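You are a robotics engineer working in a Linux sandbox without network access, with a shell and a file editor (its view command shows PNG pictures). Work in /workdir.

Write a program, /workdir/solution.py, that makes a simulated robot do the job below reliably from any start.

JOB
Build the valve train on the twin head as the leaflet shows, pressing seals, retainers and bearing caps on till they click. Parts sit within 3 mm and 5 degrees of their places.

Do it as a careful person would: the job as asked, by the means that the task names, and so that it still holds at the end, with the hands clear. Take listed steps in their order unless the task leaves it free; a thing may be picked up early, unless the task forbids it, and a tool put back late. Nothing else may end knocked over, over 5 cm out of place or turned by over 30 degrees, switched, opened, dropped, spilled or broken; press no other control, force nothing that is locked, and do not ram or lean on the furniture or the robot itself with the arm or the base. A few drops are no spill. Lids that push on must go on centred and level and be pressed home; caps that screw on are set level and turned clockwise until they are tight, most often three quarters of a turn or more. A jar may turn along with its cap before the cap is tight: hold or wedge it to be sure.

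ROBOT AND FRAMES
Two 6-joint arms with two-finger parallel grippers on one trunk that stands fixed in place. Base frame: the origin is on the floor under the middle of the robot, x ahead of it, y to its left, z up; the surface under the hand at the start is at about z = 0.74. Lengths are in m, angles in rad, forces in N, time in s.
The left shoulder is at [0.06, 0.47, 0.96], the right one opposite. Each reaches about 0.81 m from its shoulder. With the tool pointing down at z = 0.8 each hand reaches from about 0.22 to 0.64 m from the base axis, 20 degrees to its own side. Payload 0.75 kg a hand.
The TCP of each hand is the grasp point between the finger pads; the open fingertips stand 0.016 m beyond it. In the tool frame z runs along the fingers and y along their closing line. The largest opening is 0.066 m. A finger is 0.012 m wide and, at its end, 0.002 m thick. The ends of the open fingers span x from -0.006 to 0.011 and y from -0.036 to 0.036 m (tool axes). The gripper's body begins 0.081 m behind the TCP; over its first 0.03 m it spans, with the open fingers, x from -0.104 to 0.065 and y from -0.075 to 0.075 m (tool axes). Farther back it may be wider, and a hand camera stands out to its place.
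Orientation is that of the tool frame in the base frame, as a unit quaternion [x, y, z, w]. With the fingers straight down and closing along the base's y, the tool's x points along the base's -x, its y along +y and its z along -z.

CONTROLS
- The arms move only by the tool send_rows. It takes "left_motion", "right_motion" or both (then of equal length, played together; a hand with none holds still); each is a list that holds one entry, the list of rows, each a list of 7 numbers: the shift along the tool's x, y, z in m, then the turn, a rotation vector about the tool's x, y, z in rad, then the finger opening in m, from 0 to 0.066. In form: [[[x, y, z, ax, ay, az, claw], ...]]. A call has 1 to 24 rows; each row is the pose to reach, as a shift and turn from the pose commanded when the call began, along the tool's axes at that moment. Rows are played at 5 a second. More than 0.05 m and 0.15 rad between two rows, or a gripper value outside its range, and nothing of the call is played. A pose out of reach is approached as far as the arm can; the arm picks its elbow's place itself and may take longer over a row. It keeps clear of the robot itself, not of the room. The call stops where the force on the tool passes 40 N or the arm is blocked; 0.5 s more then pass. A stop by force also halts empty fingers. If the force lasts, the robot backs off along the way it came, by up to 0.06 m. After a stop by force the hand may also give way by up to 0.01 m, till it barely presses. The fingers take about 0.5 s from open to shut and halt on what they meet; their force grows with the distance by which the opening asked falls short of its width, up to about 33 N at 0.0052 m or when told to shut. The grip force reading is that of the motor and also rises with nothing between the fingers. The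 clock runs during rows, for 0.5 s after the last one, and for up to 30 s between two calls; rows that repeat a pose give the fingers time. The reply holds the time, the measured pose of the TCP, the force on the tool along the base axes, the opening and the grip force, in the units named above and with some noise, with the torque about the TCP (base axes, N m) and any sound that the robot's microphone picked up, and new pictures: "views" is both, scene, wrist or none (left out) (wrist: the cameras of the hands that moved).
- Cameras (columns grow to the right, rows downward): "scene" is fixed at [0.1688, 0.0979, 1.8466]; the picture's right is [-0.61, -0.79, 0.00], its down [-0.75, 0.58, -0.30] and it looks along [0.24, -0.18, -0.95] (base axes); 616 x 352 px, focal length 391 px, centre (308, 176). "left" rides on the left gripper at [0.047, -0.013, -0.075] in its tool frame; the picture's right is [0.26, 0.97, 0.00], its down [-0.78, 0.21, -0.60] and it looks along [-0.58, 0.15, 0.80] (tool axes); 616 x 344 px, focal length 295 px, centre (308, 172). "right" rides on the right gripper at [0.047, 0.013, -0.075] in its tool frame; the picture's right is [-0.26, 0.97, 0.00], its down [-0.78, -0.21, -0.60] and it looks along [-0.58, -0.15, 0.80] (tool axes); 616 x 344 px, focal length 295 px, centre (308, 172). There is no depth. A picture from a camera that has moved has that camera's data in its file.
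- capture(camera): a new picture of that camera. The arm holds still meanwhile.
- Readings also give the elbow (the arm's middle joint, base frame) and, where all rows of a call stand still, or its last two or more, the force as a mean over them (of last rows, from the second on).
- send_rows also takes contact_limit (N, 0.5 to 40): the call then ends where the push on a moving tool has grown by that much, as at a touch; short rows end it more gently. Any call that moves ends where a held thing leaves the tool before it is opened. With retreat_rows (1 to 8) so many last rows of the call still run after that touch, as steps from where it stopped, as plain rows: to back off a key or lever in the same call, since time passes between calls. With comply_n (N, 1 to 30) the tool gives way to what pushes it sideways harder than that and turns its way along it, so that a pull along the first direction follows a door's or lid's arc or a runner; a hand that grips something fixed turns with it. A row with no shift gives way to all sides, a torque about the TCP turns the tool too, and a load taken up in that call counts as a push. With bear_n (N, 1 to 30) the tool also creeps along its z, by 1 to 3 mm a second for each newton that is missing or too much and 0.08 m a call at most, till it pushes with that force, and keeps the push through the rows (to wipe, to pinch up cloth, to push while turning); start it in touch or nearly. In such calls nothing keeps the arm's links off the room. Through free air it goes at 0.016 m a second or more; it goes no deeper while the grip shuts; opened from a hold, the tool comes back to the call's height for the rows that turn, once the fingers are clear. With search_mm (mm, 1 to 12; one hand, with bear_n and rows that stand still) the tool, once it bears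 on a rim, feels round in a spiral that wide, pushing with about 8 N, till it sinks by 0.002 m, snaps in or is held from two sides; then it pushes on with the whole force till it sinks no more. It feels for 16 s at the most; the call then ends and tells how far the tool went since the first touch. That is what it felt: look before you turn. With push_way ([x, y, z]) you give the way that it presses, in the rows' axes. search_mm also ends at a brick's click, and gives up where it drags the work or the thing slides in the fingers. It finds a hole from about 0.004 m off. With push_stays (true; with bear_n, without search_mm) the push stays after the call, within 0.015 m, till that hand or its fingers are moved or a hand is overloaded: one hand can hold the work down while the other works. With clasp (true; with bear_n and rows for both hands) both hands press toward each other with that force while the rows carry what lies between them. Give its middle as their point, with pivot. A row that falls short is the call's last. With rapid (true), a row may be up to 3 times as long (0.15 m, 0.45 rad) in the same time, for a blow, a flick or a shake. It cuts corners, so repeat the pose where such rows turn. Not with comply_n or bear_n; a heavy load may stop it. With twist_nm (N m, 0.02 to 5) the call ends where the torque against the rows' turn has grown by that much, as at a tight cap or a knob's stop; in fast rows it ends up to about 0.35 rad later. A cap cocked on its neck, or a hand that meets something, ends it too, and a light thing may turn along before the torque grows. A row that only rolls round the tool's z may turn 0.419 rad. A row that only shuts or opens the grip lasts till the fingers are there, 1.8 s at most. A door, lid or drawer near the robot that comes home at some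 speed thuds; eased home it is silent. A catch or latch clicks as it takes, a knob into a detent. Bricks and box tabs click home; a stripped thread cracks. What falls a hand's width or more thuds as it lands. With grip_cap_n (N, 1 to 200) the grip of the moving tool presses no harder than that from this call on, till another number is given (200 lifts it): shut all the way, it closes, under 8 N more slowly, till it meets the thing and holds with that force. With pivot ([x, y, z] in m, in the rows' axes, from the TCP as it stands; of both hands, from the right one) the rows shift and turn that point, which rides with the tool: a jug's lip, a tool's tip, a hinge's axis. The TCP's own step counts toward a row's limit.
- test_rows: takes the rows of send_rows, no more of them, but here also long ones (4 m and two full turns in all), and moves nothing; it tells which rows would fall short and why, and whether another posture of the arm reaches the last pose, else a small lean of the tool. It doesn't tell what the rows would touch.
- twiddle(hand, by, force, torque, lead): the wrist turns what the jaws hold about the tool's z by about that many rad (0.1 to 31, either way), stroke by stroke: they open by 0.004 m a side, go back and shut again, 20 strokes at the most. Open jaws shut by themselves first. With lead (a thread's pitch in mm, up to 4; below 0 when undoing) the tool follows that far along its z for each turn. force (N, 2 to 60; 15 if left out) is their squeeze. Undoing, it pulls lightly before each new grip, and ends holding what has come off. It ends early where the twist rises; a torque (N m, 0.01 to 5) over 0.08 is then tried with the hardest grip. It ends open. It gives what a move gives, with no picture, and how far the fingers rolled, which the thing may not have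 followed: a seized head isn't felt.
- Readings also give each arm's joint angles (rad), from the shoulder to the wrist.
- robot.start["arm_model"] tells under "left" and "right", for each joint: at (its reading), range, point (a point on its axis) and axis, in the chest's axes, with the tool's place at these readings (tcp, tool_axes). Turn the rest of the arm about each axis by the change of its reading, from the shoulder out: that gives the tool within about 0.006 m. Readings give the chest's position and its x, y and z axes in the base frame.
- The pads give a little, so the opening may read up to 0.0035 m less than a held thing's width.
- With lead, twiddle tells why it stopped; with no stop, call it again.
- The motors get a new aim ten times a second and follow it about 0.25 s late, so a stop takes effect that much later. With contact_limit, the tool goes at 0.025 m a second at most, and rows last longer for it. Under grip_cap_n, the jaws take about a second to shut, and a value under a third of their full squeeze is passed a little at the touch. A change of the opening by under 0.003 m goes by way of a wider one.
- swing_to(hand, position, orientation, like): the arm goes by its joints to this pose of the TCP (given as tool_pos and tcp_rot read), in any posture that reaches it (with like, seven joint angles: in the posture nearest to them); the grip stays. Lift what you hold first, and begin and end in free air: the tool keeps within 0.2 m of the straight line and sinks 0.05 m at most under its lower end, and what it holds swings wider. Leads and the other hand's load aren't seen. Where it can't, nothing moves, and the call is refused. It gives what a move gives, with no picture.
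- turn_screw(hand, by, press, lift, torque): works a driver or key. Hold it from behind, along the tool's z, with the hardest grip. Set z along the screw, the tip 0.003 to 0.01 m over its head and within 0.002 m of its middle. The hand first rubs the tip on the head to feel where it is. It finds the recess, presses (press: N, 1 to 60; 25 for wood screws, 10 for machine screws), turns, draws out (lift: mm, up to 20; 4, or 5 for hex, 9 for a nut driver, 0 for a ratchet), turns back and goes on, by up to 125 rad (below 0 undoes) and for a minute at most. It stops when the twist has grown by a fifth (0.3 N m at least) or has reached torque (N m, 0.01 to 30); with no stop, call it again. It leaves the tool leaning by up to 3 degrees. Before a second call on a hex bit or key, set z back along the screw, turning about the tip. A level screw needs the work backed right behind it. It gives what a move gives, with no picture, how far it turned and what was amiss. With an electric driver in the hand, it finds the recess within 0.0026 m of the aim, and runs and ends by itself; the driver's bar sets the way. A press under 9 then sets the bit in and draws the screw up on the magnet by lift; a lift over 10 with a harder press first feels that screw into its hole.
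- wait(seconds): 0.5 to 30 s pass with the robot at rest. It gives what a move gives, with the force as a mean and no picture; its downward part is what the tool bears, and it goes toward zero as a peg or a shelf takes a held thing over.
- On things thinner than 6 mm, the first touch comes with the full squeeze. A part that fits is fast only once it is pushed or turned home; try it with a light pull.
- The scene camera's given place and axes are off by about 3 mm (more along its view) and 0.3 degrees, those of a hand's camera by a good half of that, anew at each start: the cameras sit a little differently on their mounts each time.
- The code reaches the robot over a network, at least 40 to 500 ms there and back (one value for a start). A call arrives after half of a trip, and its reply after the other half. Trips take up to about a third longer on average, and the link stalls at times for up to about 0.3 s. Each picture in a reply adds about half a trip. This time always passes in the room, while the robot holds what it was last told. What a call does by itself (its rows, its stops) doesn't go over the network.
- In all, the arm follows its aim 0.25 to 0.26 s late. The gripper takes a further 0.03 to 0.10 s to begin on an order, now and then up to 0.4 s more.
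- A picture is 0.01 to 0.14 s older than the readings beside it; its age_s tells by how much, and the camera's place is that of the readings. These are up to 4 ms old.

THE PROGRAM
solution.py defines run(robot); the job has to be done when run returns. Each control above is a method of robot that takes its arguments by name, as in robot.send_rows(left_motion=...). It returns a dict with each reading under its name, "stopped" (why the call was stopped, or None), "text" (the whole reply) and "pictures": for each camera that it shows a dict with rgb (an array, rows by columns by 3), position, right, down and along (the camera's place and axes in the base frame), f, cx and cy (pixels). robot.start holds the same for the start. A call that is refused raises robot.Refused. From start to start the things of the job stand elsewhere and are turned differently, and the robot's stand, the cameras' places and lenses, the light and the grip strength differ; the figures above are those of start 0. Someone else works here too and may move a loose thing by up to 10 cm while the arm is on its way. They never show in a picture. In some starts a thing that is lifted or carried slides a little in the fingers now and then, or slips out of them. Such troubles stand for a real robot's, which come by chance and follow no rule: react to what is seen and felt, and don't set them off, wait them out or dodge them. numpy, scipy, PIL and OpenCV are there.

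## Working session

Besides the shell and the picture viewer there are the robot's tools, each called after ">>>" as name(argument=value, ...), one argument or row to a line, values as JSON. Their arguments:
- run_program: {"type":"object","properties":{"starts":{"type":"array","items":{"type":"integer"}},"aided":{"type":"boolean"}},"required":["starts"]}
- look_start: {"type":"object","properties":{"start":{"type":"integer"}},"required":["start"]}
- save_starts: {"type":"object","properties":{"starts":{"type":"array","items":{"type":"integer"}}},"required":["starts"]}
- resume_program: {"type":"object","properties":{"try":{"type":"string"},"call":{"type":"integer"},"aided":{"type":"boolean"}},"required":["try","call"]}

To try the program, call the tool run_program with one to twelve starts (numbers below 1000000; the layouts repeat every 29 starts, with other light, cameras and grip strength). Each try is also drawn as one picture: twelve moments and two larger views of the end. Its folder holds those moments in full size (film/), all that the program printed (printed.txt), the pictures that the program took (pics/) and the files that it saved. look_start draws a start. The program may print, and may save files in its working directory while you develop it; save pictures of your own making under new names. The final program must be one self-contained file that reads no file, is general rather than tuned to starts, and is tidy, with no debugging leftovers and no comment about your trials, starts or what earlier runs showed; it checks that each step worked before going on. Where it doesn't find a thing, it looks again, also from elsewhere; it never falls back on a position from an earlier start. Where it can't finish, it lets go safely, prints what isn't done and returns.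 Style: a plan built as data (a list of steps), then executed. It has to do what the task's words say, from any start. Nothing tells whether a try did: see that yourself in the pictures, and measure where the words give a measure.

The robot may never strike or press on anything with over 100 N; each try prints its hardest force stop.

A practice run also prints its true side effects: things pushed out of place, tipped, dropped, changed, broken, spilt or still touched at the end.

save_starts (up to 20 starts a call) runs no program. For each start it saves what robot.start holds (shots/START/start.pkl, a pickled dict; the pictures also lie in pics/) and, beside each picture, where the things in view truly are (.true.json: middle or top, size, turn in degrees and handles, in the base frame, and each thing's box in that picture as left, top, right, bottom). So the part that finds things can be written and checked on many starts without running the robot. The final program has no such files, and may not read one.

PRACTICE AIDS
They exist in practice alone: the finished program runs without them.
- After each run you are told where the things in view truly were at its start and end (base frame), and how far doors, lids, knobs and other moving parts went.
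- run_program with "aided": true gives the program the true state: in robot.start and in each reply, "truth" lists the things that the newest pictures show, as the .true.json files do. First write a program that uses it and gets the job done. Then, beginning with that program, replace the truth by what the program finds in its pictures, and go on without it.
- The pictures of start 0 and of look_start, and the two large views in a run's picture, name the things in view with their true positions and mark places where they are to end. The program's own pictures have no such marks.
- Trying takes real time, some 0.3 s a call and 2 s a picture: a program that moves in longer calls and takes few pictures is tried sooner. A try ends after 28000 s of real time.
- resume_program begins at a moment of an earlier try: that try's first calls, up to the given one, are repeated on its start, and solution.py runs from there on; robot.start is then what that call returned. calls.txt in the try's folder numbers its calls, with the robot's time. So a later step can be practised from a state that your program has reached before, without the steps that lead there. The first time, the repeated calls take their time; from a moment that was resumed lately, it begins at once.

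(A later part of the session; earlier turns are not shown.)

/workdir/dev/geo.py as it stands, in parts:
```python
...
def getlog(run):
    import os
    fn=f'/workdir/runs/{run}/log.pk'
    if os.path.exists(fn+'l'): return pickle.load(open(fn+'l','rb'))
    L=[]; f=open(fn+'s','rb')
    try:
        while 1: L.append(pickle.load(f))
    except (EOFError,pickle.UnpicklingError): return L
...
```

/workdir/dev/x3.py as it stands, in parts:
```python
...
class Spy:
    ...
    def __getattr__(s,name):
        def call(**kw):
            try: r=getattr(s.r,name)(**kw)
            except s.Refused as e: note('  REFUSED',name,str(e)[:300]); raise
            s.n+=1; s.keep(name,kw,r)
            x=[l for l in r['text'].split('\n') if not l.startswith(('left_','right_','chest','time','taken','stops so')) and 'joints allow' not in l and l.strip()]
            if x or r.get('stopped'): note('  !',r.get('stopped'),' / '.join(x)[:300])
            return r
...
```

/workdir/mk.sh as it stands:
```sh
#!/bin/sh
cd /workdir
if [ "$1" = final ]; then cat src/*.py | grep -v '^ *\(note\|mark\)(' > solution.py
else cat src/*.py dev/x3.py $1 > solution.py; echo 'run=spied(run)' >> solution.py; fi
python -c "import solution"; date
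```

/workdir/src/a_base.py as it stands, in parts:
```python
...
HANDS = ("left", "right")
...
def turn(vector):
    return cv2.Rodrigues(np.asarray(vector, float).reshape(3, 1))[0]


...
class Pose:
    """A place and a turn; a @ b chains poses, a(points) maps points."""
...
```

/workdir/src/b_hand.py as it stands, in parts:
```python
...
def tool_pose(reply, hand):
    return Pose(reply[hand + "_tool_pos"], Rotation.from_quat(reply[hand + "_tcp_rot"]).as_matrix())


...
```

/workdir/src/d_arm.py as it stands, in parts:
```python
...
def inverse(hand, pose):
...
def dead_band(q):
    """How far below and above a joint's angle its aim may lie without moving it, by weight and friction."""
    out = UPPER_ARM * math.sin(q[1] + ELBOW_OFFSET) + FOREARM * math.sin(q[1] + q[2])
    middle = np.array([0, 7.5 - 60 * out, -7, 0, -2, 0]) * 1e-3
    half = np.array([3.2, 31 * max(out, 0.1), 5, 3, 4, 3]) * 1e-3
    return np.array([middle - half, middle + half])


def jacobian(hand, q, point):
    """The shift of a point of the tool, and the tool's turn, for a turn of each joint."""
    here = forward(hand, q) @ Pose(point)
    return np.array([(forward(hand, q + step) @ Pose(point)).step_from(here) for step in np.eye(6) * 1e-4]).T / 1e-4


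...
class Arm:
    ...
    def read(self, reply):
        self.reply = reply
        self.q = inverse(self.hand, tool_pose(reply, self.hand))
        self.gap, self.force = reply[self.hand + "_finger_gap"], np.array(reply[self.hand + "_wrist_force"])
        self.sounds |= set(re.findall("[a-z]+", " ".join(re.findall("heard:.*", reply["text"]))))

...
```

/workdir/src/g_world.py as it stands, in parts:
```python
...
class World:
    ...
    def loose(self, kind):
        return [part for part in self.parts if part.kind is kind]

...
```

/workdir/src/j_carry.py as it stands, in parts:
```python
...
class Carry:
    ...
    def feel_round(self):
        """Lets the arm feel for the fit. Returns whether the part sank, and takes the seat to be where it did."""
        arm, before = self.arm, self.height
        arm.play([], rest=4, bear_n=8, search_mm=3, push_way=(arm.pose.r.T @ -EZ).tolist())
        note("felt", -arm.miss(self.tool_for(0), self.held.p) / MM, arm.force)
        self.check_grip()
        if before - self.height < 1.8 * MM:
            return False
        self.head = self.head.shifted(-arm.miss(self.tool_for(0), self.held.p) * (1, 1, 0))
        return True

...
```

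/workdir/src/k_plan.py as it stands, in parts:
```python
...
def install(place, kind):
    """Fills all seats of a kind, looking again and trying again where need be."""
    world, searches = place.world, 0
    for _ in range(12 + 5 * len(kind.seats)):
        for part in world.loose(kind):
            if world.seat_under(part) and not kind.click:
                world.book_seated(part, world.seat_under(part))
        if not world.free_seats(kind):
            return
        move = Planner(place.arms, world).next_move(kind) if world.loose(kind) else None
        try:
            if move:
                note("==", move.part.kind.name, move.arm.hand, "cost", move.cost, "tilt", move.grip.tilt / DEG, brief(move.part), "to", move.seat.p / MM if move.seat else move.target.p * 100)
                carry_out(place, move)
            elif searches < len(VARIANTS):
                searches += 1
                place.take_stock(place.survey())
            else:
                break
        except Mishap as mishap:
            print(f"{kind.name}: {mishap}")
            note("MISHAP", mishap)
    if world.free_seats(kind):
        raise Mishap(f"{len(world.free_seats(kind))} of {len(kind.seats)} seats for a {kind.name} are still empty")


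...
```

```bash
cd /workdir; export OMP_NUM_THREADS=1; time python dev/t_plan.py; ./mk.sh
```

```text
start0: | seal r4:1 r13:1 l13:1 l22:2 | spri l13:0 l22:1 l30:3 l37:4 | reta r4:1 l13:1 r13:1 r22:5 | hous r13:1 | tapp r4:1 l13:2 l22:3 l30:4 | cams r13:1 | cap r4:0 >r22:1 l13:1 [19s]
start11: | seal r4:1 l13:1 l49:8 >l-145:31 l55:8 | spri r4:0 l13:0 l22:1 l30:3 | reta l13:1 r13:1 l22:2 l30:3 | hous r4:1 | tapp l13:2 l22:2 l30:4 l43:6 | cams r13:1 | cap r4:1 r37:4 [15s]
start19: | seal r4:1 l13:1 r13:2 r22:2 | spri r4:0 l13:1 l22:2 l37:4 | reta r4:1 l30:3 l37:4 l22:5 | hous r4:1 | tapp r13:2 r4:2 l22:3 l30:4 | cams r4:0 | cap r4:0 r13:1 [14s]
start23: | seal r4:1 r4:1 l13:1 l22:2 | spri l13:1 l22:1 l42:4 >l54:4 r4:0 | reta r13:1 l30:3 l30:3 r43:7 | hous r4:1 | tapp r4:1 l22:3 r30:4 l37:5 | cams r13:1 | cap r13:1 NONE['0.45(722,-371,9|1)'] [15s]
start19: | seal r4:1 l13:1 r13:2 r22:2 | spri r4:0 l13:1 l22:2 l37:4 | reta r4:1 l13:1 l22:2 >Cr-12:5 r4:1 | hous r4:1 | tapp r13:2 r4:2 l22:3 l30:4 | cams r4:0 | cap r4:0 r13:1 [23s]
start1: | seal r4:1 r13:1 l4:1 r4:1 | spri r4:0 l22:1 l13:0 l30:3 | reta l13:1 r4:1 l22:2 l30:3 | hous r4:1 | tapp l13:2 l22:3 l30:3 l37:5 | cams r4:0 | cap r4:0 r22:2 [12s]
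start13: | seal >Cr13:4 l4:1 r4:1 l13:1 l22:2 | spri r4:0 l4:0 l13:1 l53:7 | reta l13:1 r4:1 l4:1 l22:2 | hous r22:3 | tapp l4:2 l13:2 l22:3 l30:3 | cams r22:2 | cap >r30:3 r4:0 NONE['0.46(723,-203,10|1)'] [17s]
start17: | seal l4:1 l22:2 l22:2 >l140:24 >l-50:6 l4:1 | spri l4:0 l4:0 l22:1 l13:2 | reta l4:1 r4:1 l22:2 l13:3 | hous r13:2 | tapp l4:2 r4:1 l4:2 l22:3 | cams r13:1 | cap r13:1 l4:0 [20s]
start18: | seal l4:1 l4:1 l4:1 >l94:22 r48:8 | spri l4:0 l4:0 l13:1 l50:6 | reta l4:1 l4:1 l4:1 l13:2 | hous r22:2 | tapp l4:1 l4:1 l4:2 l22:3 | cams r22:2 | cap r4:1 >r-25:5 l4:1 [13s]
start20: | seal l4:1 l13:1 l13:1 >l-135:29 >l63:8 r13:2 | spri l4:0 r4:0 l4:0 l13:2 | reta r4:1 l4:2 r4:1 l4:2 | hous r30:8 | tapp l4:1 l4:2 l13:2 l22:3 | cams r13:1 | cap r22:1 r37:4 [21s]
start21: | seal l4:1 l4:1 l49:7 l49:8 | spri l4:0 r4:0 l13:0 l13:1 | reta l4:1 l4:1 r4:1 l43:6 | hous >Cr-12:3 r4:0 | tapp l4:2 l4:1 r4:2 l22:3 | cams r4:0 | cap r4:1 r13:1 [17s]
start22: | seal r4:1 l13:1 l22:2 l37:4 | spri r4:0 l22:2 l13:1 r22:2 | reta r13:1 r4:1 r4:1 l30:3 | hous r4:1 | tapp l30:3 l22:4 l37:5 r30:5 | cams r4:0 | cap r4:0 r13:1 [15s]
start28: | seal *ppet0.67(573,-22,12|1)Cr22:2 l13:1 r13:1 l22:2 l30:3 | spri r4:0 l13:0 l22:1 l47:6 | reta l22:2 l13:2 l30:3 >l140:23 l48:6 | hous r13:2 | tapp r4:1 l13:2 r37:5 l30:4 | cams r13:1 | cap r4:0 r37:4 [18s]
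start3: | seal *ring0.63(584,13,17|0)Cl37:2 r4:1 r13:1 l13:1 l22:2 | spri r4:0 l13:0 l22:1 l30:2 | reta r4:1 r4:1 l13:1 l22:2 | hous r13:1 | tapp l22:3 l13:2 l30:3 l43:6 | cams r13:1 | cap r4:1 r37:4 [16s]
start4: | seal l13:1 l22:2 l30:4 l43:6 | spri l13:1 r22:1 l30:2 l22:2 | reta r4:1 l13:1 l22:4 r37:4 | hous r4:1 | tapp r4:1 r4:1 l13:3 l30:3 | cams r4:0 | cap r4:0 r22:3 [16s]
start6: | seal l4:1 r4:1 l4:1 l13:2 | spri l4:0 l4:0 r30:2 l50:7 | reta l4:1 l4:1 r4:1 l13:1 | hous r13:1 | tapp l4:1 l13:2 l13:2 l22:3 | cams >r43:4 l13:1 | cap r4:1 r37:4 [12s]
start9: | seal r4:1 l22:2 l30:4 l48:6 | spri r4:0 l22:1 l30:3 l44:5 | reta r4:1 r13:1 l22:2 l37:4 | hous r4:1 | tapp l30:4 l37:5 r30:4 l43:6 | cams r4:0 | cap r4:1 NONE['0.43(728,-327,10|1)'] [13s]
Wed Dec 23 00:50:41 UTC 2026
real	2m23.426s
user	4m40.130s
sys	0m0.220s
```

```bash
cd /workdir; python - <<'E'
s=open('src/k_plan.py').read()
a='''                searches += 1
'''
assert a in s
s=s.replace(a,a+'''                world.phantoms += [(kind, part.middle) for part in world.loose(kind)]
''')
open('src/k_plan.py','w').write(s)
E
./mk.sh
```

```text
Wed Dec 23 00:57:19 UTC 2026
```

>>> run_program(
  starts=[0,2,9,17],
  aided=true,
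)

```text
start 0: the program ran to its end; ended at 1240 s after 825 calls; force stops 0; side effects: none; picture: runs/013_start0/film.png
truly, at the start (base frame, m): blue valve spring middle [0.502, 0.292, 0.764], turned 38.0 degrees; bucket tappet middle [0.292, 0.2, 0.752], turned 151.0 degrees; blue valve spring middle [0.289, 0.273, 0.758], turned 108.0 degrees; bucket tappet middle [0.331, 0.024, 0.752], turned -180.0 degrees; blue valve spring middle [0.569, 0.278, 0.764], turned 83.0 degrees; bucket tappet middle [0.4, 0.413, 0.752], turned -102.0 degrees; blue valve spring middle [0.359, 0.2, 0.764], turned -88.0 degrees; bucket tappet middle [0.439, 0.313, 0.758], turned -170.0 degrees; cam housing middle [0.339, -0.334, 0.764], turned -91.0 degrees; camshaft middle [0.445, -0.361, 0.77], turned -102.0 degrees; stem seal middle [0.319, 0.345, 0.752], turned -105.0 degrees; spring retainer middle [0.371, 0.081, 0.745], turned -160.0 degrees; stem seal middle [0.618, 0.248, 0.746], turned 96.0 degrees; spring retainer middle [0.584, -0.082, 0.745], turned 162.0 degrees; spring retainer middle [0.381, 0.313, 0.751], turned -76.0 degrees; spring retainer middle [0.354, -0.028, 0.745], turned 148.0 degrees
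truly, at the end (base frame, m): bucket tappet middle [0.475, -0.029, 0.838], turned 61.0 degrees; bucket tappet middle [0.475, -0.113, 0.838], turned -179.0 degrees; bucket tappet middle [0.475, -0.071, 0.838], turned 142.0 degrees; bucket tappet middle [0.475, 0.013, 0.838], turned 91.0 degrees; cam housing middle [0.475, -0.05, 0.846], turned 90.0 degrees; camshaft middle [0.475, -0.054, 0.863], turned -90.0 degrees; bearing cap middle [0.475, 0.048, 0.872], turned 90.0 degrees; bearing cap middle [0.475, -0.148, 0.872], turned 90.0 degrees; camshaft rest middle [0.443, -0.356, 0.755], turned -102.0 degrees; kitting board middle [0.445, 0.25, 0.743], turned -90.0 degrees
Done: press the four stem seals on, green side up, till they click
valve spring: it is not where it was seen
valve spring: the fingers met something on their way down
Done: set the four valve springs over the stems
Done: press the four spring retainers on till they click
Done: set the cam housing on its dowels
Done: put the four tappets in, closed side up
Done: lay the camshaft in, its sprocket at the label's end
bearing cap: it does not go into its seat
bearing cap: it does not go into its seat
bearing cap: it does not go into its seat
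Done: press the two bearing caps on till they click

start 2: the program ran to its end; ended at 1220 s after 755 calls; force stops 3, the hardest at 52 N; side effects: none; picture: runs/013_start2/film.png
truly, at the start (base frame, m): blue valve spring middle [0.399, 0.291, 0.758], turned 61.0 degrees; bucket tappet middle [0.523, 0.276, 0.752], turned 168.0 degrees; bucket tappet middle [0.383, 0.096, 0.758], turned 107.0 degrees; blue valve spring middle [0.507, -0.23, 0.758], turned 135.0 degrees; bucket tappet middle [0.591, -0.191, 0.752], turned 148.0 degrees; blue valve spring middle [0.434, 0.087, 0.764], turned -156.0 degrees; bucket tappet middle [0.525, -0.091, 0.752], turned 141.0 degrees; cam housing middle [0.286, -0.262, 0.764], turned 104.0 degrees; camshaft middle [0.446, -0.504, 0.77], turned -112.0 degrees; spring retainer middle [0.66, 0.174, 0.745], turned -124.0 degrees; spring retainer middle [0.273, -0.075, 0.745], turned -84.0 degrees; stem seal middle [0.224, -0.066, 0.746], turned 163.0 degrees; spring retainer middle [0.635, 0.072, 0.745], turned -58.0 degrees; spring retainer middle [0.597, -0.05, 0.745], turned -127.0 degrees; bearing cap middle [0.539, -0.325, 0.749], turned 39.0 degrees; bearing cap middle [0.329, -0.572, 0.749], turned 106.0 degrees
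truly, at the end (base frame, m): bucket tappet middle [0.424, -0.179, 0.838], turned -113.0 degrees; bucket tappet middle [0.425, -0.137, 0.838], turned 67.0 degrees; bucket tappet middle [0.425, -0.263, 0.838], turned 133.0 degrees; bucket tappet middle [0.425, -0.221, 0.838], turned -159.0 degrees; cam housing middle [0.425, -0.2, 0.846], turned 90.0 degrees; camshaft middle [0.425, -0.204, 0.863], turned -90.0 degrees; bearing cap middle [0.425, -0.102, 0.872], turned 91.0 degrees; bearing cap middle [0.425, -0.298, 0.872], turned 90.0 degrees; camshaft rest middle [0.445, -0.499, 0.755], turned -112.0 degrees
stem seal: it has not clicked
stem seal: the fingers met something on their way down
Done: press the four stem seals on, green side up, till they click
Done: set the four valve springs over the stems
spring retainer: it has gone from between the fingers
Done: press the four spring retainers on till they click
Done: set the cam housing on its dowels
tappet: the fingers met something on their way down
tappet: the arm was stopped on its way
tappet: the fingers met something on their way down
tappet: the arm was stopped on its way
Done: put the four tappets in, closed side up
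Done: lay the camshaft in, its sprocket at the label's end
Done: press the two bearing caps on till they click

start 9: the program ran to its end; ended at 1194 s after 811 calls; force stops 0; side effects: none; picture: runs/013_start9/film.png
truly, at the start (base frame, m): blue valve spring middle [0.474, 0.389, 0.758], turned -33.0 degrees; bucket tappet middle [0.426, 0.21, 0.758], turned -168.0 degrees; blue valve spring middle [0.284, 0.32, 0.752], turned 82.0 degrees; bucket tappet middle [0.615, -0.057, 0.752], turned -89.0 degrees; blue valve spring middle [0.534, 0.235, 0.764], turned 102.0 degrees; bucket tappet middle [0.373, 0.296, 0.758], turned 164.0 degrees; blue valve spring middle [0.374, -0.166, 0.758], turned -61.0 degrees; bucket tappet middle [0.493, 0.116, 0.758], turned -11.0 degrees; cam housing middle [0.341, -0.348, 0.764], turned 104.0 degrees; camshaft middle [0.488, -0.383, 0.77], turned -106.0 degrees; stem seal middle [0.422, 0.166, 0.752], turned -88.0 degrees; spring retainer middle [0.634, 0.137, 0.745], turned 37.0 degrees; stem seal middle [0.496, 0.279, 0.752], turned -71.0 degrees; spring retainer middle [0.348, -0.006, 0.745], turned -31.0 degrees; stem seal middle [0.351, 0.041, 0.746], turned -118.0 degrees; spring retainer middle [0.584, -0.112, 0.745], turned 30.0 degrees
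truly, at the end (base frame, m): bucket tappet middle [0.475, -0.079, 0.838], turned -94.0 degrees; blue valve spring middle [0.311, -0.039, 0.752], turned 85.0 degrees; bucket tappet middle [0.475, -0.037, 0.838], turned -169.0 degrees; bucket tappet middle [0.475, -0.121, 0.838], turned 41.0 degrees; cam housing middle [0.475, -0.1, 0.846], turned -90.0 degrees; camshaft middle [0.475, -0.106, 0.863], turned -90.0 degrees; bearing cap middle [0.475, -0.198, 0.872], turned 90.0 degrees; bearing cap middle [0.734, -0.324, 0.749], turned 9.0 degrees; camshaft rest middle [0.488, -0.379, 0.755], turned -106.0 degrees; kitting board middle [0.445, 0.2, 0.743], turned -90.0 degrees
Done: press the four stem seals on, green side up, till they click
Done: set the four valve springs over the stems
Done: press the four spring retainers on till they click
Done: set the cam housing on its dowels
tappet: it does not go into its seat
Done: put the four tappets in, closed side up
Done: lay the camshaft in, its sprocket at the label's end
bearing cap: it is not where it was seen
Giving up: 1 of 2 seats for a bearing cap are still empty
Not done: press the two bearing caps on till they click

start 17: the program ran to its end; ended at 623 s after 409 calls; force stops 0; side effects: none; picture: runs/013_start17/film.png
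truly, at the start (base frame, m): blue valve spring middle [0.589, 0.113, 0.758], turned 53.0 degrees; bucket tappet middle [0.308, 0.499, 0.752], turned -10.0 degrees; blue valve spring middle [0.525, 0.127, 0.758], turned -153.0 degrees; blue valve spring middle [0.227, 0.364, 0.758], turned 77.0 degrees; bucket tappet middle [0.264, 0.039, 0.752], turned 120.0 degrees; cam housing middle [0.305, -0.281, 0.764], turned -91.0 degrees; camshaft middle [0.601, -0.403, 0.756], turned 111.0 degrees; stem seal middle [0.699, 0.269, 0.746], turned 128.0 degrees; spring retainer middle [0.523, 0.062, 0.745], turned 144.0 degrees; stem seal middle [0.527, 0.148, 0.746], turned -15.0 degrees; spring retainer middle [0.297, -0.019, 0.745], turned -8.0 degrees; stem seal middle [0.664, 0.225, 0.746], turned 134.0 degrees; spring retainer middle [0.512, 0.226, 0.751], turned -80.0 degrees; bearing cap middle [0.573, -0.117, 0.749], turned 48.0 degrees; bearing cap middle [0.286, -0.079, 0.749], turned 105.0 degrees; kitting board middle [0.395, 0.3, 0.743], turned -90.0 degrees
truly, at the end (base frame, m): blue valve spring middle [0.584, 0.391, 0.758], turned 82.0 degrees; bucket tappet middle [0.308, 0.499, 0.752], turned -10.0 degrees; blue valve spring middle [0.585, 0.27, 0.758], turned -142.0 degrees; bucket tappet middle [0.302, 0.107, 0.752], turned -111.0 degrees; blue valve spring middle [0.227, 0.364, 0.758], turned 77.0 degrees; bucket tappet middle [0.265, 0.177, 0.756], turned 86.0 degrees; blue valve spring middle [0.27, 0.281, 0.764], turned 137.0 degrees; cam housing middle [0.305, -0.281, 0.764], turned -91.0 degrees; camshaft middle [0.601, -0.403, 0.756], turned 111.0 degrees; spring retainer middle [0.585, 0.167, 0.745], turned -157.0 degrees; bearing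 cap middle [0.286, -0.079, 0.749], turned 105.0 degrees; kitting board middle [0.395, 0.3, 0.743], turned -90.0 degrees; leaflet middle [0.727, -0.044, 0.873], turned -89.0 degrees; camshaft rest middle [0.395, -0.3, 0.755], turned -90.0 degrees
stem seal: the fingers met something on their way down
stem seal: it is not where it was seen
spring retainer: the fingers met something on their way down
Giving up: 2 of 4 seats for a stem seal are still empty
Not done: press the four stem seals on, green side up, till they click
Not done: set the four valve springs over the stems
Not done: press the four spring retainers on till they click
Not done: set the cam housing on its dowels
Not done: put the four tappets in, closed side up
Not done: lay the camshaft in, its sprocket at the label's end
Not done: press the two bearing caps on till they click
```

```bash
cd /workdir; head -120 runs/013_start0/notes.txt | cut -c1-170; tail -1 runs/013_*/notes.txt
```

```text
[14 32s] head 7 [474.2 -46.1 740. ] -89.69
[14 32s] stock cam housing 0.74(340,-332,25|1)
[14 32s] stock camshaft 0.49(446,-358,32|0)
[14 32s] stock valve spring 0.66(288,276,18|1) 0.56(565,285,19|14) 0.42(357,206,16|18) 0.39(495,299,14|15)
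[14 32s] stock stem seal 0.68(318,348,12|0) 0.66(616,254,6|0) 0.64(316,-87,6|0) 0.62(285,119,6|0)
[14 32s] stock spring retainer 0.73(378,317,10|0) 0.65(584,-77,5|0) 0.63(353,-25,5|0) 0.60(370,84,5|0)
[14 32s] stock bearing cap 0.63(546,-332,10|0) 0.53(627,-152,10|0)
[14 32s] stock tappet 0.94(436,318,17|0) 0.80(292,203,12|0) 0.77(397,416,12|0) 0.59(330,27,12|1)
[14 32s] == stem seal right cost 0.53 tilt 4.0 0.64(316,-87,6|0) to [63.  0. 65.]
[14 32s] travel right 0.0 13 3.0
[15 66s] spot 0.64(316,-87,6|0) -> 0.66(316,-89,6|0)
[15 66s] change [ 0.2 -1.2  0.  -0.1  0.1 -0. ]
[16 67s] mouth 0.81 99.24 0.85 [-0.2 -0.3  0.   0.1 -0.2  0. ]
[19 70s] at [-0.1 -0.2  0.6] [ 3.8  3.9 -3. ]
[20 71s] shut 13.1 [-0.3 -0.1  0.5]
[21 72s] travel right 0.91 9 3.0
[22 75s] hold 0.67 64.55 [ 0.1  0.1 -0.4  0.2 -3.1 -0. ]
[22 75s] head 0.75 443.91 [-0.2 -0.3 -0.4 -0.2  0.1 -0. ]
[23 76s] hold 0.61 58.67 [ 0.1  0.  -0.  -0.   0.5  0. ]
[23 76s] head 0.8 341.98 [-0.  -0.2  0.1 -0.2 -0.   0.1]
[23 76s] centre [[ 0.4 -1.5 -0.8]]
[24 77s] centre [[0.6 1.3 1.6]]
[25 78s] centre [[-1.  -2.1  1.2]]
[26 79s] centre [[-1.2 -0.4  1.6]]
[27 80s] centre [[1.8 1.5 0.7]]
[28 80s] centre [[ 0.3 -0.7 -0.7]]
[30 82s] lower 42.18 [ 1.8  1.6 44.3] [10.1  9.9 -1.2]
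[31 83s] lower 37.81 [ 2.3  1.6 43.2] [7.2 6.7 0.1]
[32 97s]   ! stopped in row 5 (right hand): it sank and bears again, or is held from two sides; the commanded pose is now the measured one the right tool went since the f
[32 97s] felt [ 1.4  1.2 -1.4] [-0.3 -0.4  4.4]
[33 98s] lower -1.5 [-0.3 -0.4  3.4] [-8.3 -7.8 -1.3]
[36 101s] travel right 0.0 1 3.0
[37 102s] hold 0.73 72.09 [ 1.6 -0.1 -1.6 -0.1  5.4  0. ]
[37 102s] head 0.77 415.23 [-1.3 -1.3 -0.1  0.   0.  -0. ]
[38 103s] hold 0.67 66.23 [-0.2 -0.   0.7 -0.3  2.9  0. ]
[38 103s] head 0.74 409.87 [-0.3  0.3 -0.   0.  -0.1  0. ]
[38 103s] centre [[-1.  -0.3 -3.6]]
[39 104s] centre [[ 1.4  0.4 -1.7]]
[40 105s] centre [[-0.8  0.2  0.8]]
[41 105s] centre [[ 1.  -0.2  0.9]]
[42 106s] centre [[-0.8  0.   0.8]]
[43 107s] centre [[-1.3  0.   0.6]]
[45 109s] lower 40.54 [ 0.9  1.2 42.3] [ 8.4  7.7 -0.9]
[46 110s] lower 36.35 [ 1.2  0.4 37.8] [-0.8 -1.1  1.4]
[47 110s] lower 32.16 [ 0.1 -0.1 32. ] [0.3 0.  2.6]
[48 111s] lower 27.98 [ 0.8  0.9 30.4] [0.3 0.4 3.5]
[49 112s] lower 23.79 [ 0.9  0.4 25.1] [0.4 0.8 3.3]
[50 113s] lower 19.6 [ 0.3  0.3 20.6] [0.9 0.9 2.3]
[51 114s] lower 15.41 [-0.2 -0.2 15.3] [ 0.  -1.8  1.7]
[52 114s] lower 11.22 [ 0.9  0.3 12.6] [0.8 0.  2.3]
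[53 115s] lower 7.03 [ 0.2 -0.3  6. ] [-1.4 -1.5  2. ]
[54 116s] lower 2.84 [ 0.8 -0.   3.4] [0.8 0.2 3.3]
[55 117s] lower -1.35 [0.9 0.1 0.7] [0.4 0.1 3.9]
[56 117s] press -0.26 [0.9 0.  8.5]
[57 118s] press -0.26 [-4.6 -4.5  8.4]
[58 119s] press -0.25 [-5.2 -5.5  9.5]
[59 120s] press -0.35 [-1.5 -1.5 12.8]
[60 121s] press -0.35 [-2.2 -3.1 14.8]
[61 122s] press -0.35 [ 0.   0.2 18.9]
[62 122s] press -0.36 [-3.  -3.  20.2]
[70 131s]   ! None heard: snap
[70 131s] press 13.07 [-1.5 -2.3  6.3]
[75 137s] head 0.78 413.16 [ 0.3 -0.  -0.   0.1  0.1 -0. ]
[75 137s] confirm True 0.66 57.63 0.67 [-0.6  0.3  1.1  4.2 -0.6 -0. ]
[75 137s] == stem seal right cost 1.11 tilt 13.0 0.62(285,119,6|0) to [21.  0. 65.]
[75 137s] travel right 0.91 11 3.0
[76 141s] spot 0.62(285,119,6|0) -> 0.73(283,117,6|0)
[76 141s] change [-2.1 -1.7 -0.8  0.3 -0.4 -0. ]
[77 143s] mouth 0.71 87.77 0.85 [ 0.1  0.  -0.5  0.2  0.1  0. ]
[78 144s] at [-0.5  1.   0. ] [-3.3 -7.3  1.6]
[79 145s] shut 13.1 [-1.2 -0.7 -0.1]
[80 146s] travel right 0.91 11 3.0
[81 150s] hold 0.78 70.59 [-2.1 -0.1  1.3 -0.   1.3  0. ]
[81 150s] head 0.7 422.78 [-0.7 -0.6 -1.4 -0.2  0.3 -0. ]
[82 151s] hold 0.73 65.72 [ 0.   0.  -0.   0.1  0.2 -0. ]
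[82 151s] head 0.67 421.13 [ 0.3  0.   1.4 -0.1 -0.1  0. ]
[82 151s] centre [[ 1.4 -2.7 -0.9]]
[83 152s] centre [[-1.6 -1.  -3.1]]
[84 152s] centre [[ 2.   1.1 -1.9]]
[85 153s] centre [[ 0.6 -0.  -1.7]]
[86 154s] centre [[-0.2  0.1 -0.7]]
[87 155s] lower 41.39 [ 0.9  0.3 43. ] [0.6 0.5 2.6]
[88 155s] lower 37.1 [ 0.4  1.2 39.1] [0.  0.6 3. ]
[89 156s] lower 32.81 [ 1.3  1.3 34.7] [1.7 1.1 2.9]
[90 157s] lower 28.52 [ 0.5  0.3 30.1] [1.9 1.3 2.5]
[91 158s] lower 24.23 [ 0.5  0.4 26.1] [-0.1  1.1  2. ]
[92 159s] lower 19.95 [ 0.6  0.7 21.6] [1.5 0.4 2.2]
[93 159s] lower 15.66 [ 0.8  0.5 17.6] [0.7 1.5 2.1]
[94 160s] lower 11.37 [ 0.3  0.6 13. ] [0.7 0.3 2.6]
[95 161s] lower 7.08 [1.2 0.5 8.7] [-1.2 -0.3  1.4]
[96 162s] lower 2.79 [0.5 0.4 4. ] [1.8 0.4 2.6]
[97 163s] lower -1.5 [0.7 0.4 0.4] [ 0.7 -0.8  1.3]
[98 163s]   ! None heard: snap
[98 163s] press -1.38 [ 1.2 -1.   7.3]
[102 168s] head 0.73 417.01 [ 0.3  0.1 -0.4  0.1 -0.1 -0. ]
[102 168s] confirm True 0.55 56.26 0.69 [-1.1 -0.8  1.6  0.  -0.2  0. ]
[102 168s] == stem seal left cost 1.67 tilt 22.0 0.66(616,254,6|0) to [-21.   0.  65.]
[102 168s] travel right 0.0 14 4.94
[103 172s] travel left 0.0 10 3.0
[104 175s] spot 0.66(616,254,6|0) -> 0.76(615,252,7|0)
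[104 175s] change [-0.5 -1.7  0.3  0.  -0.4 -0. ]
[105 177s] mouth 0.77 104.54 0.84 [-0.4 -0.3  0.1  0.3  0.1  0. ]
[108 179s] at [-0.9 -0.3  0.6] [ 7.6 -3.1 -5. ]
[109 180s] shut 13.1 [ 0.4 -0.6  0.7]
[110 182s] travel left 0.88 10 0.06
[111 185s] hold 0.77 76.22 [ 0.1  0.2  0.4 -0.3  1.5  0.1]
[111 185s] head 0.72 417.71 [-0.6 -0.5 -0.4  0.1  0.1 -0.2]
[112 186s] hold 0.74 73.46 [ 0.1 -0.1 -0.1  0.1 -0.  -0.1]
[112 186s] head 0.71 381.96 [ 0.1 -0.2  0.2  0.1  0.1  0. ]
[112 186s] centre [[ 1.4  0.4 -0.3]]
[113 187s] centre [[ 0.1 -0.3 -0. ]]
[114 188s] lower 40.82 [-1.3 -1.  41. ] [ 1.  -1.   2.3]
[115 188s] lower 36.59 [-2.3 -1.1 33.8] [-8.5  9.7  0.6]
[116 189s] lower 32.35 [-1.8 -2.1 31.9] [ 2.1 -2.8  1.9]
[117 190s] lower 28.12 [-0.4 -0.1 25.6] [-6.6  6.5  1. ]
[118 191s] lower 23.89 [-0.3 -0.  22.3] [-2.9  1.1  2.7]
[119 191s] lower 19.66 [ 0.1 -0.4 18.1] [ 0.9 -0.2  2.6]
[120 192s] lower 15.43 [-0.2 -0.5 14.7] [ 1.2 -0.7  0.9]
[121 193s] lower 11.2 [-0.1 -0.4  9.4] [-0.5  0.5  1.9]
[122 194s] lower 6.96 [ 0.1 -0.5  7.1] [ 0.5 -1.2  3.4]tail: option used in invalid context -- 1
```

```bash
cd /workdir; cat > dev/jq.py <<'E'
exec(open('/workdir/dev/geo.py').read())
def track(run):
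    """per call: n, hand, rows, aim before, aim after, q before, q after, known, reply"""
    L=getlog(run); cmd={h:tool_pose(L[0][2],h) for h in HANDS}; known={h:False for h in HANDS}; out=[]
    for i in range(1,len(L)):
        n,kw,r=L[i]
        for h in HANDS:
            a0=inverse(h,cmd[h])
            if n=='swing_to' and kw['hand']==h:
                cmd[h]=Pose(kw['position'],Rotation.from_quat(kw['orientation']).as_matrix()); known[h]=True
            elif h+'_motion' in kw:
                rows=kw[h+'_motion'][0]; c0=cmd[h]; cmd[h]=c0@Pose(rows[-1][:3],turn(rows[-1][3:6]))
                if r['stopped'] or 'bear_n' in kw or 'out of reach' in r['text']: cmd[h]=tool_pose(r,h); known[h]=False
                else: out.append(dict(n=i,h=h,rows=len(rows),a0=a0,a1=inverse(h,cmd[h]),q0=inverse(h,tool_pose(L[i-1][2],h)),q1=inverse(h,tool_pose(r,h)),known=known[h],r=r,aims=[inverse(h,c0@Pose(x[:3],turn(x[3:6]))) for x in rows]))
    return out
if __name__=='__main__':
    np.set_printoptions(precision=0,suppress=True,linewidth=200,formatter={'float':lambda x:'%4.0f'%x})
    for c in track(sys.argv[1]):
        if int(sys.argv[2])<=c['n']<=int(sys.argv[3]):
            print(c['n'],c['h'][0],c['rows'],'' if c['known'] else '?','da',(c['a1']-c['a0'])*1e3,'dq',(c['q1']-c['q0'])*1e3,'e',(c['a1']-c['q1'])*1e3,*(['band',*(dead_band(c['q1'])[:,1]*1e3).round(),'q',c['q1']*100] if c['rows']>1 else []))
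E
python dev/jq.py 013_start0 22 56; python dev/jq.py 013_start0 82 90;  python dev/jq.py 013_start0 112 120
```

```text
22 r 10  da [-265  236 -614    5  394   -8] dq [-270  220 -629    5  410  -12] e [   2  -18    3    3  -14   -1] band -42.0 -8.0 q [  71   73  103   -0  132   -9]
23 r 2  da [   7   68  -67   -8   64    8] dq [  10   62  -57   -8   50    7] e [  -1  -12   -7    3    0   -1] band -43.0 -8.0 q [  72   80   97   -1  137   -9]
24 r 1  da [  -4    4    2    0    4   -0] dq [  -4    4    2    1    5   -2] e [  -2  -12   -7    2   -0    0]
25 r 1  da [   6  -10   -3    1  -10   -0] dq [   2    2   -5    2  -10   -1] e [   2  -23   -5    1   -1    1]
26 r 1  da [  -7   -7   -1   -1   13   -0] dq [  -2    0    1   -1    3    0] e [  -2  -30   -6    1    9    0]
27 r 1  da [   7   -9   -2    1    6   -0] dq [   2   -1   -1   -3   18    3] e [   2  -39   -7    5   -3   -2]
28 r 1  da [  -2   -4   -2    0  -13   -0] dq [  -0    1   -6    3   -4   -3] e [   0  -44   -2    2  -12    0]
29 r 1  da [  -5    3    1    0    4    0] dq [  -0   -2    1   -3   -7    3] e [  -4  -38   -3    5   -1   -2]
30 r 1  da [  -1  -14   35    2  -36   -5] dq [  -0   -3   13    1  -19   -0] e [  -4  -49   18    6  -18   -7]
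31 r 1  da [   0    4    7    0  -11   -0] dq [  -0   -3   10    0  -13   -0] e [  -4  -42   15    6  -16   -7]
33 r 1 ? da [   6   34  -95  -11   91   14] dq [   4   31  -77  -12   92   14] e [   2    3  -18    1   -1   -0]
34 r 1 ? da [  -2  -29   11   -1   -1    0] dq [  -1    1   -2    3    2   -2] e [   1  -26   -5   -3   -4    2]
35 r 4 ? da [   0  -73  -81    0  138   -0] dq [   2  -76  -80   -4  137    1] e [  -1  -23   -7    1   -3    1] band -42.0 -8.0 q [  71   76   96   -1  138   -9]
37 r 2  da [  -5   36  -23    8   24   -5] dq [  -5   12   -7    5   16   -6] e [   0    1  -26    2   11    1] band -42.0 -8.0 q [  71   77   96   -1  140   -9]
38 r 2  da [   4 -100  202    7 -226   -0] dq [   0  -63  177    8 -209    0] e [   4  -37   -1    1   -6    0] band -41.0 -8.0 q [  71   71  113   -0  119   -9]
39 r 1  da [   1   18    1   -1    9   -1] dq [   1   -2   10    2   -2   -3] e [   3  -17   -9   -2    5    3]
40 r 1  da [  -8    8    3   -2  -18   -1] dq [  -1    2    6   -3  -17    2] e [  -3  -11  -12   -0    4   -0]
41 r 1  da [   7   -6   -0    0    2    0] dq [   4    0   -0   -3    5    5] e [   1  -17  -12    3    1   -5]
42 r 1  da [  -5   -6   -0   -0  -10    0] dq [  -4   -0    1    5   -6   -7] e [  -0  -22  -13   -3   -2    3]
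43 r 1  da [   5   -6   -0   -0    7   -0] dq [  -0   -0   -0   -1   -2   -0] e [   5  -28  -13   -3    6    3]
44 r 1  da [   2   -5    0   -0    4    0] dq [   2    0   -2    0   10    3] e [   4  -33  -11   -3    0    0]
45 r 1  da [  -0  -37   83   -3  -99    0] dq [   2  -29   66   -6  -88    0] e [   2  -41    6    0  -10   -0]
46 r 1  da [  -6   37    5    6  -10   -2] dq [  -2    1   14    3  -20   -1] e [  -2   -5   -3    3   -1   -1]
47 r 1  da [   6    5    5    0  -10    2] dq [   1   11   -1   -1    1    1] e [   3  -10    3    4  -11   -1]
48 r 1  da [  -1    5    5    0  -10   -3] dq [   0   -0    7    1  -16    1] e [   1   -5    1    3   -6   -5]
49 r 1  da [  -2    6    5   -0  -10   -0] dq [  -1    9    2   -1   -6   -2] e [   0   -8    4    3  -10   -3]
50 r 1  da [   3    6    4    0  -10   -0] dq [   0    3   11    1  -17    1] e [   3   -5   -3    2   -3   -5]
51 r 1  da [   1    6    4   -3  -10   -0] dq [   0    8    3   -0   -7   -6] e [   3   -7   -3   -1   -6    1]
52 r 1  da [  -0    6    4   -2  -10    6] dq [   1    3    5   -5  -15    3] e [   2   -4   -4    3   -1    4]
53 r 1  da [  -6    6    4    5  -10   -0] dq [  -2   12    0    8   -4    3] e [  -2  -10   -1    0   -7    1]
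54 r 1  da [   6    6    3   -6  -10   -6] dq [   0    4    3   -1  -10   -4] e [   5   -8    0   -5   -6   -2]
55 r 1  da [   0    6    3    0  -10    6] dq [  -0    3    5    1  -10    1] e [   5   -4   -2   -6   -5    3]
56 r 1  da [   0    3    2    0    0    0] dq [   1    1    2   -3   -4    2] e [   4   -1   -2   -3   -1    1]
82 r 2  da [   6  -24   76    7  -85   -6] dq [   7    3   63    5  -75   -2] e [  -1  -29    9    2  -13   -4] band -41.0 -8.0 q [  77   71  115   -0  105   -4]
83 r 1  da [  -6  -17    3   -5   -4   -0] dq [  -5   -7    7   -1  -10   -1] e [  -2  -39    5   -2   -8   -2]
84 r 1  da [   5   15    1    0   17    0] dq [   3   -0    2   -2   17    1] e [   0  -24    4    1   -8   -3]
85 r 1  da [  -5   12    0    0  -11    1] dq [  -0   -1    5   -0  -14    2] e [  -4  -10   -0    1   -5   -3]
86 r 1  da [  -1    3    0    0   -4    1] dq [  -2    1    2    2   -6   -3] e [  -3   -8   -2   -0   -3    1]
87 r 1  da [   2    6    3    1  -10    4] dq [  -0    6   -2    0   -4   -0] e [  -1   -8    3    1   -9    5]
88 r 1  da [   4    5    6    0  -11   -0] dq [   2    2   11   -0  -17    4] e [   2   -5   -2    1   -3    1]
89 r 1  da [  -6    5    5    2  -11   -6] dq [  -1    8    1    0   -9   -1] e [  -3   -7    3    3   -5   -4]
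90 r 1  da [   0    5    5    0  -10   -0] dq [  -1    3   11    1  -12   -3] e [  -3   -5   -3    2   -3   -1]
112 l 2  da [   9  -48   98  -19 -106   18] dq [   7  -11   84  -12  -98   17] e [   7  -46    0   -7   -8    6] band -44.0 -9.0 q [ -84   88   85  -14   99   24]
113 l 1  da [   2    3    0    2   -3   -1] dq [   3   -1    3   -4   -4    6] e [   5  -42   -3   -2   -7   -2]
114 l 1  da [  -9   41   -3    8   -4   -7] dq [  -4    2   10    4  -16   -2] e [   0   -4  -16    3    5   -7]
115 l 1  da [   6    4   -1   -4   -3    1] dq [  -1   14   -5   -0    1   -4] e [   7  -13  -11   -2    1   -2]
116 l 1  da [   0   -4   16   -3  -18    7] dq [   0    1    7   -4  -15    5] e [   7  -18   -2   -1   -3    1]
117 l 1  da [  -0   12    6    5  -10   -3] dq [   3    7    7    2  -10    1] e [   4  -12   -3    3   -3   -3]
118 l 1  da [   0    5    5   -3  -10   -0] dq [  -1    4    4    2   -7   -2] e [   4  -12   -2   -2   -5   -1]
119 l 1  da [   0    5    5   -5  -10    7] dq [   0    8   -0   -1   -7    1] e [   4  -14    4   -6   -8    4]
120 l 1  da [   0   -8    5   -1  -10    1] dq [   0    3    6   -4  -10    3] e [   4  -25    3   -3   -8    2]
```

```bash
cd /workdir; cat > dev/jq2.py <<'E'
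exec(open('/workdir/dev/jq.py').read().split("if __name__")[0])
def torque(c):
    h,r=c['h'],c['r']; return jacobian(h,c['q1'],np.zeros(3)).T@np.r_[r[h+'_wrist_force'],r[h+'_wrist_torque']]
if __name__=='__main__':
  for run in sys.argv[1:]:
    C=[c for c in track(run) if c['known'] and c['r'][c['h']+'_finger_gap']<.032]
    for h in HANDS:
        D=[c for c in C if c['h']==h]; E=np.array([c['a1']-c['q1'] for c in D])*1e3; T=np.array([torque(c) for c in D]); R=[]
        print(run,h,len(D))
        for j in range(6):
            A=np.c_[T[:,j],np.ones(len(D))]; x=np.linalg.lstsq(A,E[:,j],rcond=None)[0]; R.append(E[:,j]-A@x)
            print('  j',j,'mrad/Nm',x[0].round(1),'off',x[1].round(1),'sd e',E[:,j].std().round(1),'resid',R[-1].std().round(1),'tau sd',T[:,j].std().round(2))
        print(np.corrcoef(R).round(1)[[1,2,4]][:,[1,2,4]].tolist())
E
python dev/jq2.py 013_start0 013_start9
```

```text
013_start0 left 246
  j 0 mrad/Nm -1.8 off 2.4 sd e 3.3 resid 3.2 tau sd 0.39
  j 1 mrad/Nm -5.8 off -23.5 sd e 15.8 resid 13.3 tau sd 1.45
  j 2 mrad/Nm -1.8 off -6.2 sd e 8.7 resid 8.2 tau sd 1.73
  j 3 mrad/Nm -2.0 off -0.3 sd e 4.6 resid 4.6 tau sd 0.11
  j 4 mrad/Nm -0.8 off -2.2 sd e 7.8 resid 7.7 tau sd 1.31
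  j 5 mrad/Nm -22.1 off 0.7 sd e 5.6 resid 5.5 tau sd 0.03
[[1.0, -0.2, 0.3], [-0.2, 1.0, -0.7], [0.3, -0.7, 1.0]]
013_start0 right 176
  j 0 mrad/Nm -2.8 off -0.1 sd e 2.8 resid 2.7 tau sd 0.33
  j 1 mrad/Nm -4.8 off -20.0 sd e 16.9 resid 12.1 tau sd 2.48
  j 2 mrad/Nm -2.9 off -6.5 sd e 8.9 resid 7.2 tau sd 1.75
  j 3 mrad/Nm -1.1 off 0.2 sd e 3.1 resid 3.1 tau sd 0.11
  j 4 mrad/Nm -0.4 off -2.6 sd e 5.7 resid 5.7 tau sd 1.09
  j 5 mrad/Nm 4.8 off 0.1 sd e 3.9 resid 3.9 tau sd 0.03
[[1.0, 0.0, 0.2], [0.0, 1.0, -0.8], [0.2, -0.8, 1.0]]
013_start9 left 290
  j 0 mrad/Nm -1.7 off 0.1 sd e 3.7 resid 3.6 tau sd 0.66
  j 1 mrad/Nm -4.0 off -17.3 sd e 19.0 resid 17.4 tau sd 1.86
  j 2 mrad/Nm -1.6 off -13.5 sd e 24.4 resid 24.3 tau sd 1.92
  j 3 mrad/Nm -4.5 off -1.7 sd e 6.4 resid 6.3 tau sd 0.18
  j 4 mrad/Nm -0.6 off 1.1 sd e 13.6 resid 13.5 tau sd 1.52
  j 5 mrad/Nm 15.0 off 0.3 sd e 6.8 resid 6.8 tau sd 0.03
[[1.0, -0.7, 0.6], [-0.7, 1.0, -0.9], [0.6, -0.9, 1.0]]
013_start9 right 124
  j 0 mrad/Nm -1.3 off 2.4 sd e 5.0 resid 5.0 tau sd 0.31
  j 1 mrad/Nm -5.8 off -27.5 sd e 16.4 resid 13.1 tau sd 1.72
  j 2 mrad/Nm -3.0 off -5.8 sd e 9.9 resid 8.7 tau sd 1.5
  j 3 mrad/Nm -4.5 off -0.1 sd e 3.8 resid 3.8 tau sd 0.12
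  j 4 mrad/Nm -1.5 off 1.1 sd e 7.5 resid 7.3 tau sd 1.01
  j 5 mrad/Nm -2.8 off 4.7 sd e 5.6 resid 5.6 tau sd 0.03
[[1.0, -0.1, 0.1], [-0.1, 1.0, -0.8], [0.1, -0.8, 1.0]]
```

```bash
cd /workdir; cat > dev/an8.py <<'E'
exec(open('/workdir/dev/geo.py').read())
for run in sys.argv[1:]:
    L=getlog(run)
    for i,(n,kw,r) in enumerate(L):
        if 'search_mm' in kw or r.get('stopped'):
            x=[l for l in r['text'].split('\n') if not l.startswith(('left_','right_','chest','time','taken','stops so')) and 'joints allow' not in l and l.strip()]
            print(run[4:],i,round(r['time']-L[i-1][2]['time']),' / '.join(x).replace('it sank and bears again, or is held from two sides; the commanded pose is now the measured one','SANK').replace('tool went since the first touch','')[:230])
E
python dev/an8.py 013_start0 013_start2 013_start9 | head -50; grep -h "heard" runs/013_*/notes.txt | sed 's/.*heard/heard/' | sort | uniq -c; for r in runs/013_*; do tail -n1 $r/notes.txt; done
```

```text
start0 32 14 the right : [-0.001, -0.0008, -0.0339] / stopped in row 5 (right hand): SANK
start0 256 5 the left : [0.0, -0.0004, -0.0092] / stopped in row 5 (left hand): SANK
start0 285 2 the left : [-0.0007, -0.0017, -0.0054] / stopped in row 5 (left hand): SANK
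start0 311 14 the left : [0.0046, -0.0063, -0.0035] / heard: pop
start0 612 17 the right : [-0.002, -0.0005, 0.0]
start0 626 17 the right : [-0.0005, -0.0005, 0.0]
start0 637 17 the right : [-0.0006, 0.0, 0.0001]
start0 665 17 the right : [-0.001, 0.0041, -0.0002]
start0 679 17 the right : [-0.0022, 0.0025, -0.0001]
start0 693 17 the right : [-0.0015, 0.0043, -0.0001]
start0 720 17 the right : [-0.0021, 0.0005, 0.0]
start0 735 6 the right : [-0.0015, 0.0023, -0.0057] / stopped in row 5 (right hand): SANK
start0 751 7 the right : [-0.002, 0.0023, -0.0059] / stopped in row 5 (right hand): SANK
start2 33 13 the right : [-0.0022, -0.0009, -0.0328] / heard: snap / stopped in row 5 (right hand): SANK
start2 278 19 left hand out of reach, approached as far as the arm can: row 5 (row 5: joint 2 at its end (1 is at the shoulder); short by 0.0 m and 0.0 rad) / the left : [0.0008, -0.0006, -0.0022]
start2 428 18 the left : [-0.0017, 0.0033, -0.0006]
start2 570 4 the left : [-0.0006, -0.0016, -0.0108] / stopped in row 5 (left hand): SANK
start2 585 17 left hand out of reach, approached as far as the arm can: row 5 (row 5: joint 2 at its end (1 is at the shoulder); short by 0.0 m and 0.0 rad) / the left : [-0.0026, 0.0024, -0.0006]
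start2 589 2 stopped in row 6 (left hand): the force on the tool passed its limit at 52 N (the readings are from after the stop); the commanded pose is now the measured one
start2 624 2 the left : [-0.0011, -0.0006, -0.0112] / stopped in row 5 (left hand): SANK
start2 639 17 the left : [-0.0018, 0.003, -0.0004]
start2 643 2 stopped in row 6 (left hand): the force on the tool passed its limit at 52 N (the readings are from after the stop); the commanded pose is now the measured one
start2 669 12 the left : [0.0017, -0.0032, -0.005] / stopped in row 5 (left hand): SANK
start2 673 1 stopped (left hand): the force on the tool passed its limit at 40 N (the readings are from after the stop); the commanded pose is now the measured one
start2 682 8 the left : [-0.001, 0.0017, -0.0055] / stopped in row 5 (left hand): SANK
start9 87 7 the left : [-0.0023, 0.0003, -0.0272] / stopped in row 5 (left hand): SANK
start9 111 17 the left : [0.0009, -0.0019, -0.0037]
start9 370 3 the left : [-0.0001, 0.0002, -0.0086] / stopped in row 5 (left hand): SANK
start9 445 17 the right : [-0.0015, -0.0004, -0.0022]
start9 472 17 the right : [-0.0007, -0.0001, -0.0003]
start9 498 6 the right : [-0.0024, 0.0018, -0.0107] / stopped in row 5 (right hand): SANK
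start9 521 3 the left : [-0.0003, 0.0003, -0.0123] / stopped in row 5 (left hand): SANK
start9 534 5 the left : [-0.0003, 0.0003, -0.012] / stopped in row 5 (left hand): SANK
start9 549 6 the left : [0.0003, 0.0018, -0.0114] / stopped in row 5 (left hand): SANK
start9 619 8 the left : [-0.0045, 0.0031, -0.0108] / stopped in row 5 (left hand): SANK
start9 658 6 the left : [-0.0007, 0.0032, -0.0177] / stopped in row 5 (left hand): SANK
start9 722 17 the right : [-0.0014, -0.003, 0.0]
start9 734 6 the right : [-0.0002, 0.0031, -0.0059] / stopped in row 5 (right hand): SANK
      4 heard: pop
     33 heard: snap
      1 heard: snap / stopped in row 5 (right hand): it sank and bears again, or is held from two sides; the commanded pose is now the measured one
[825 1240s] cpu 89.3
[409 623s] cpu 114.92
[755 1220s] cpu 82.43
[811 1194s] cpu 88.34
```

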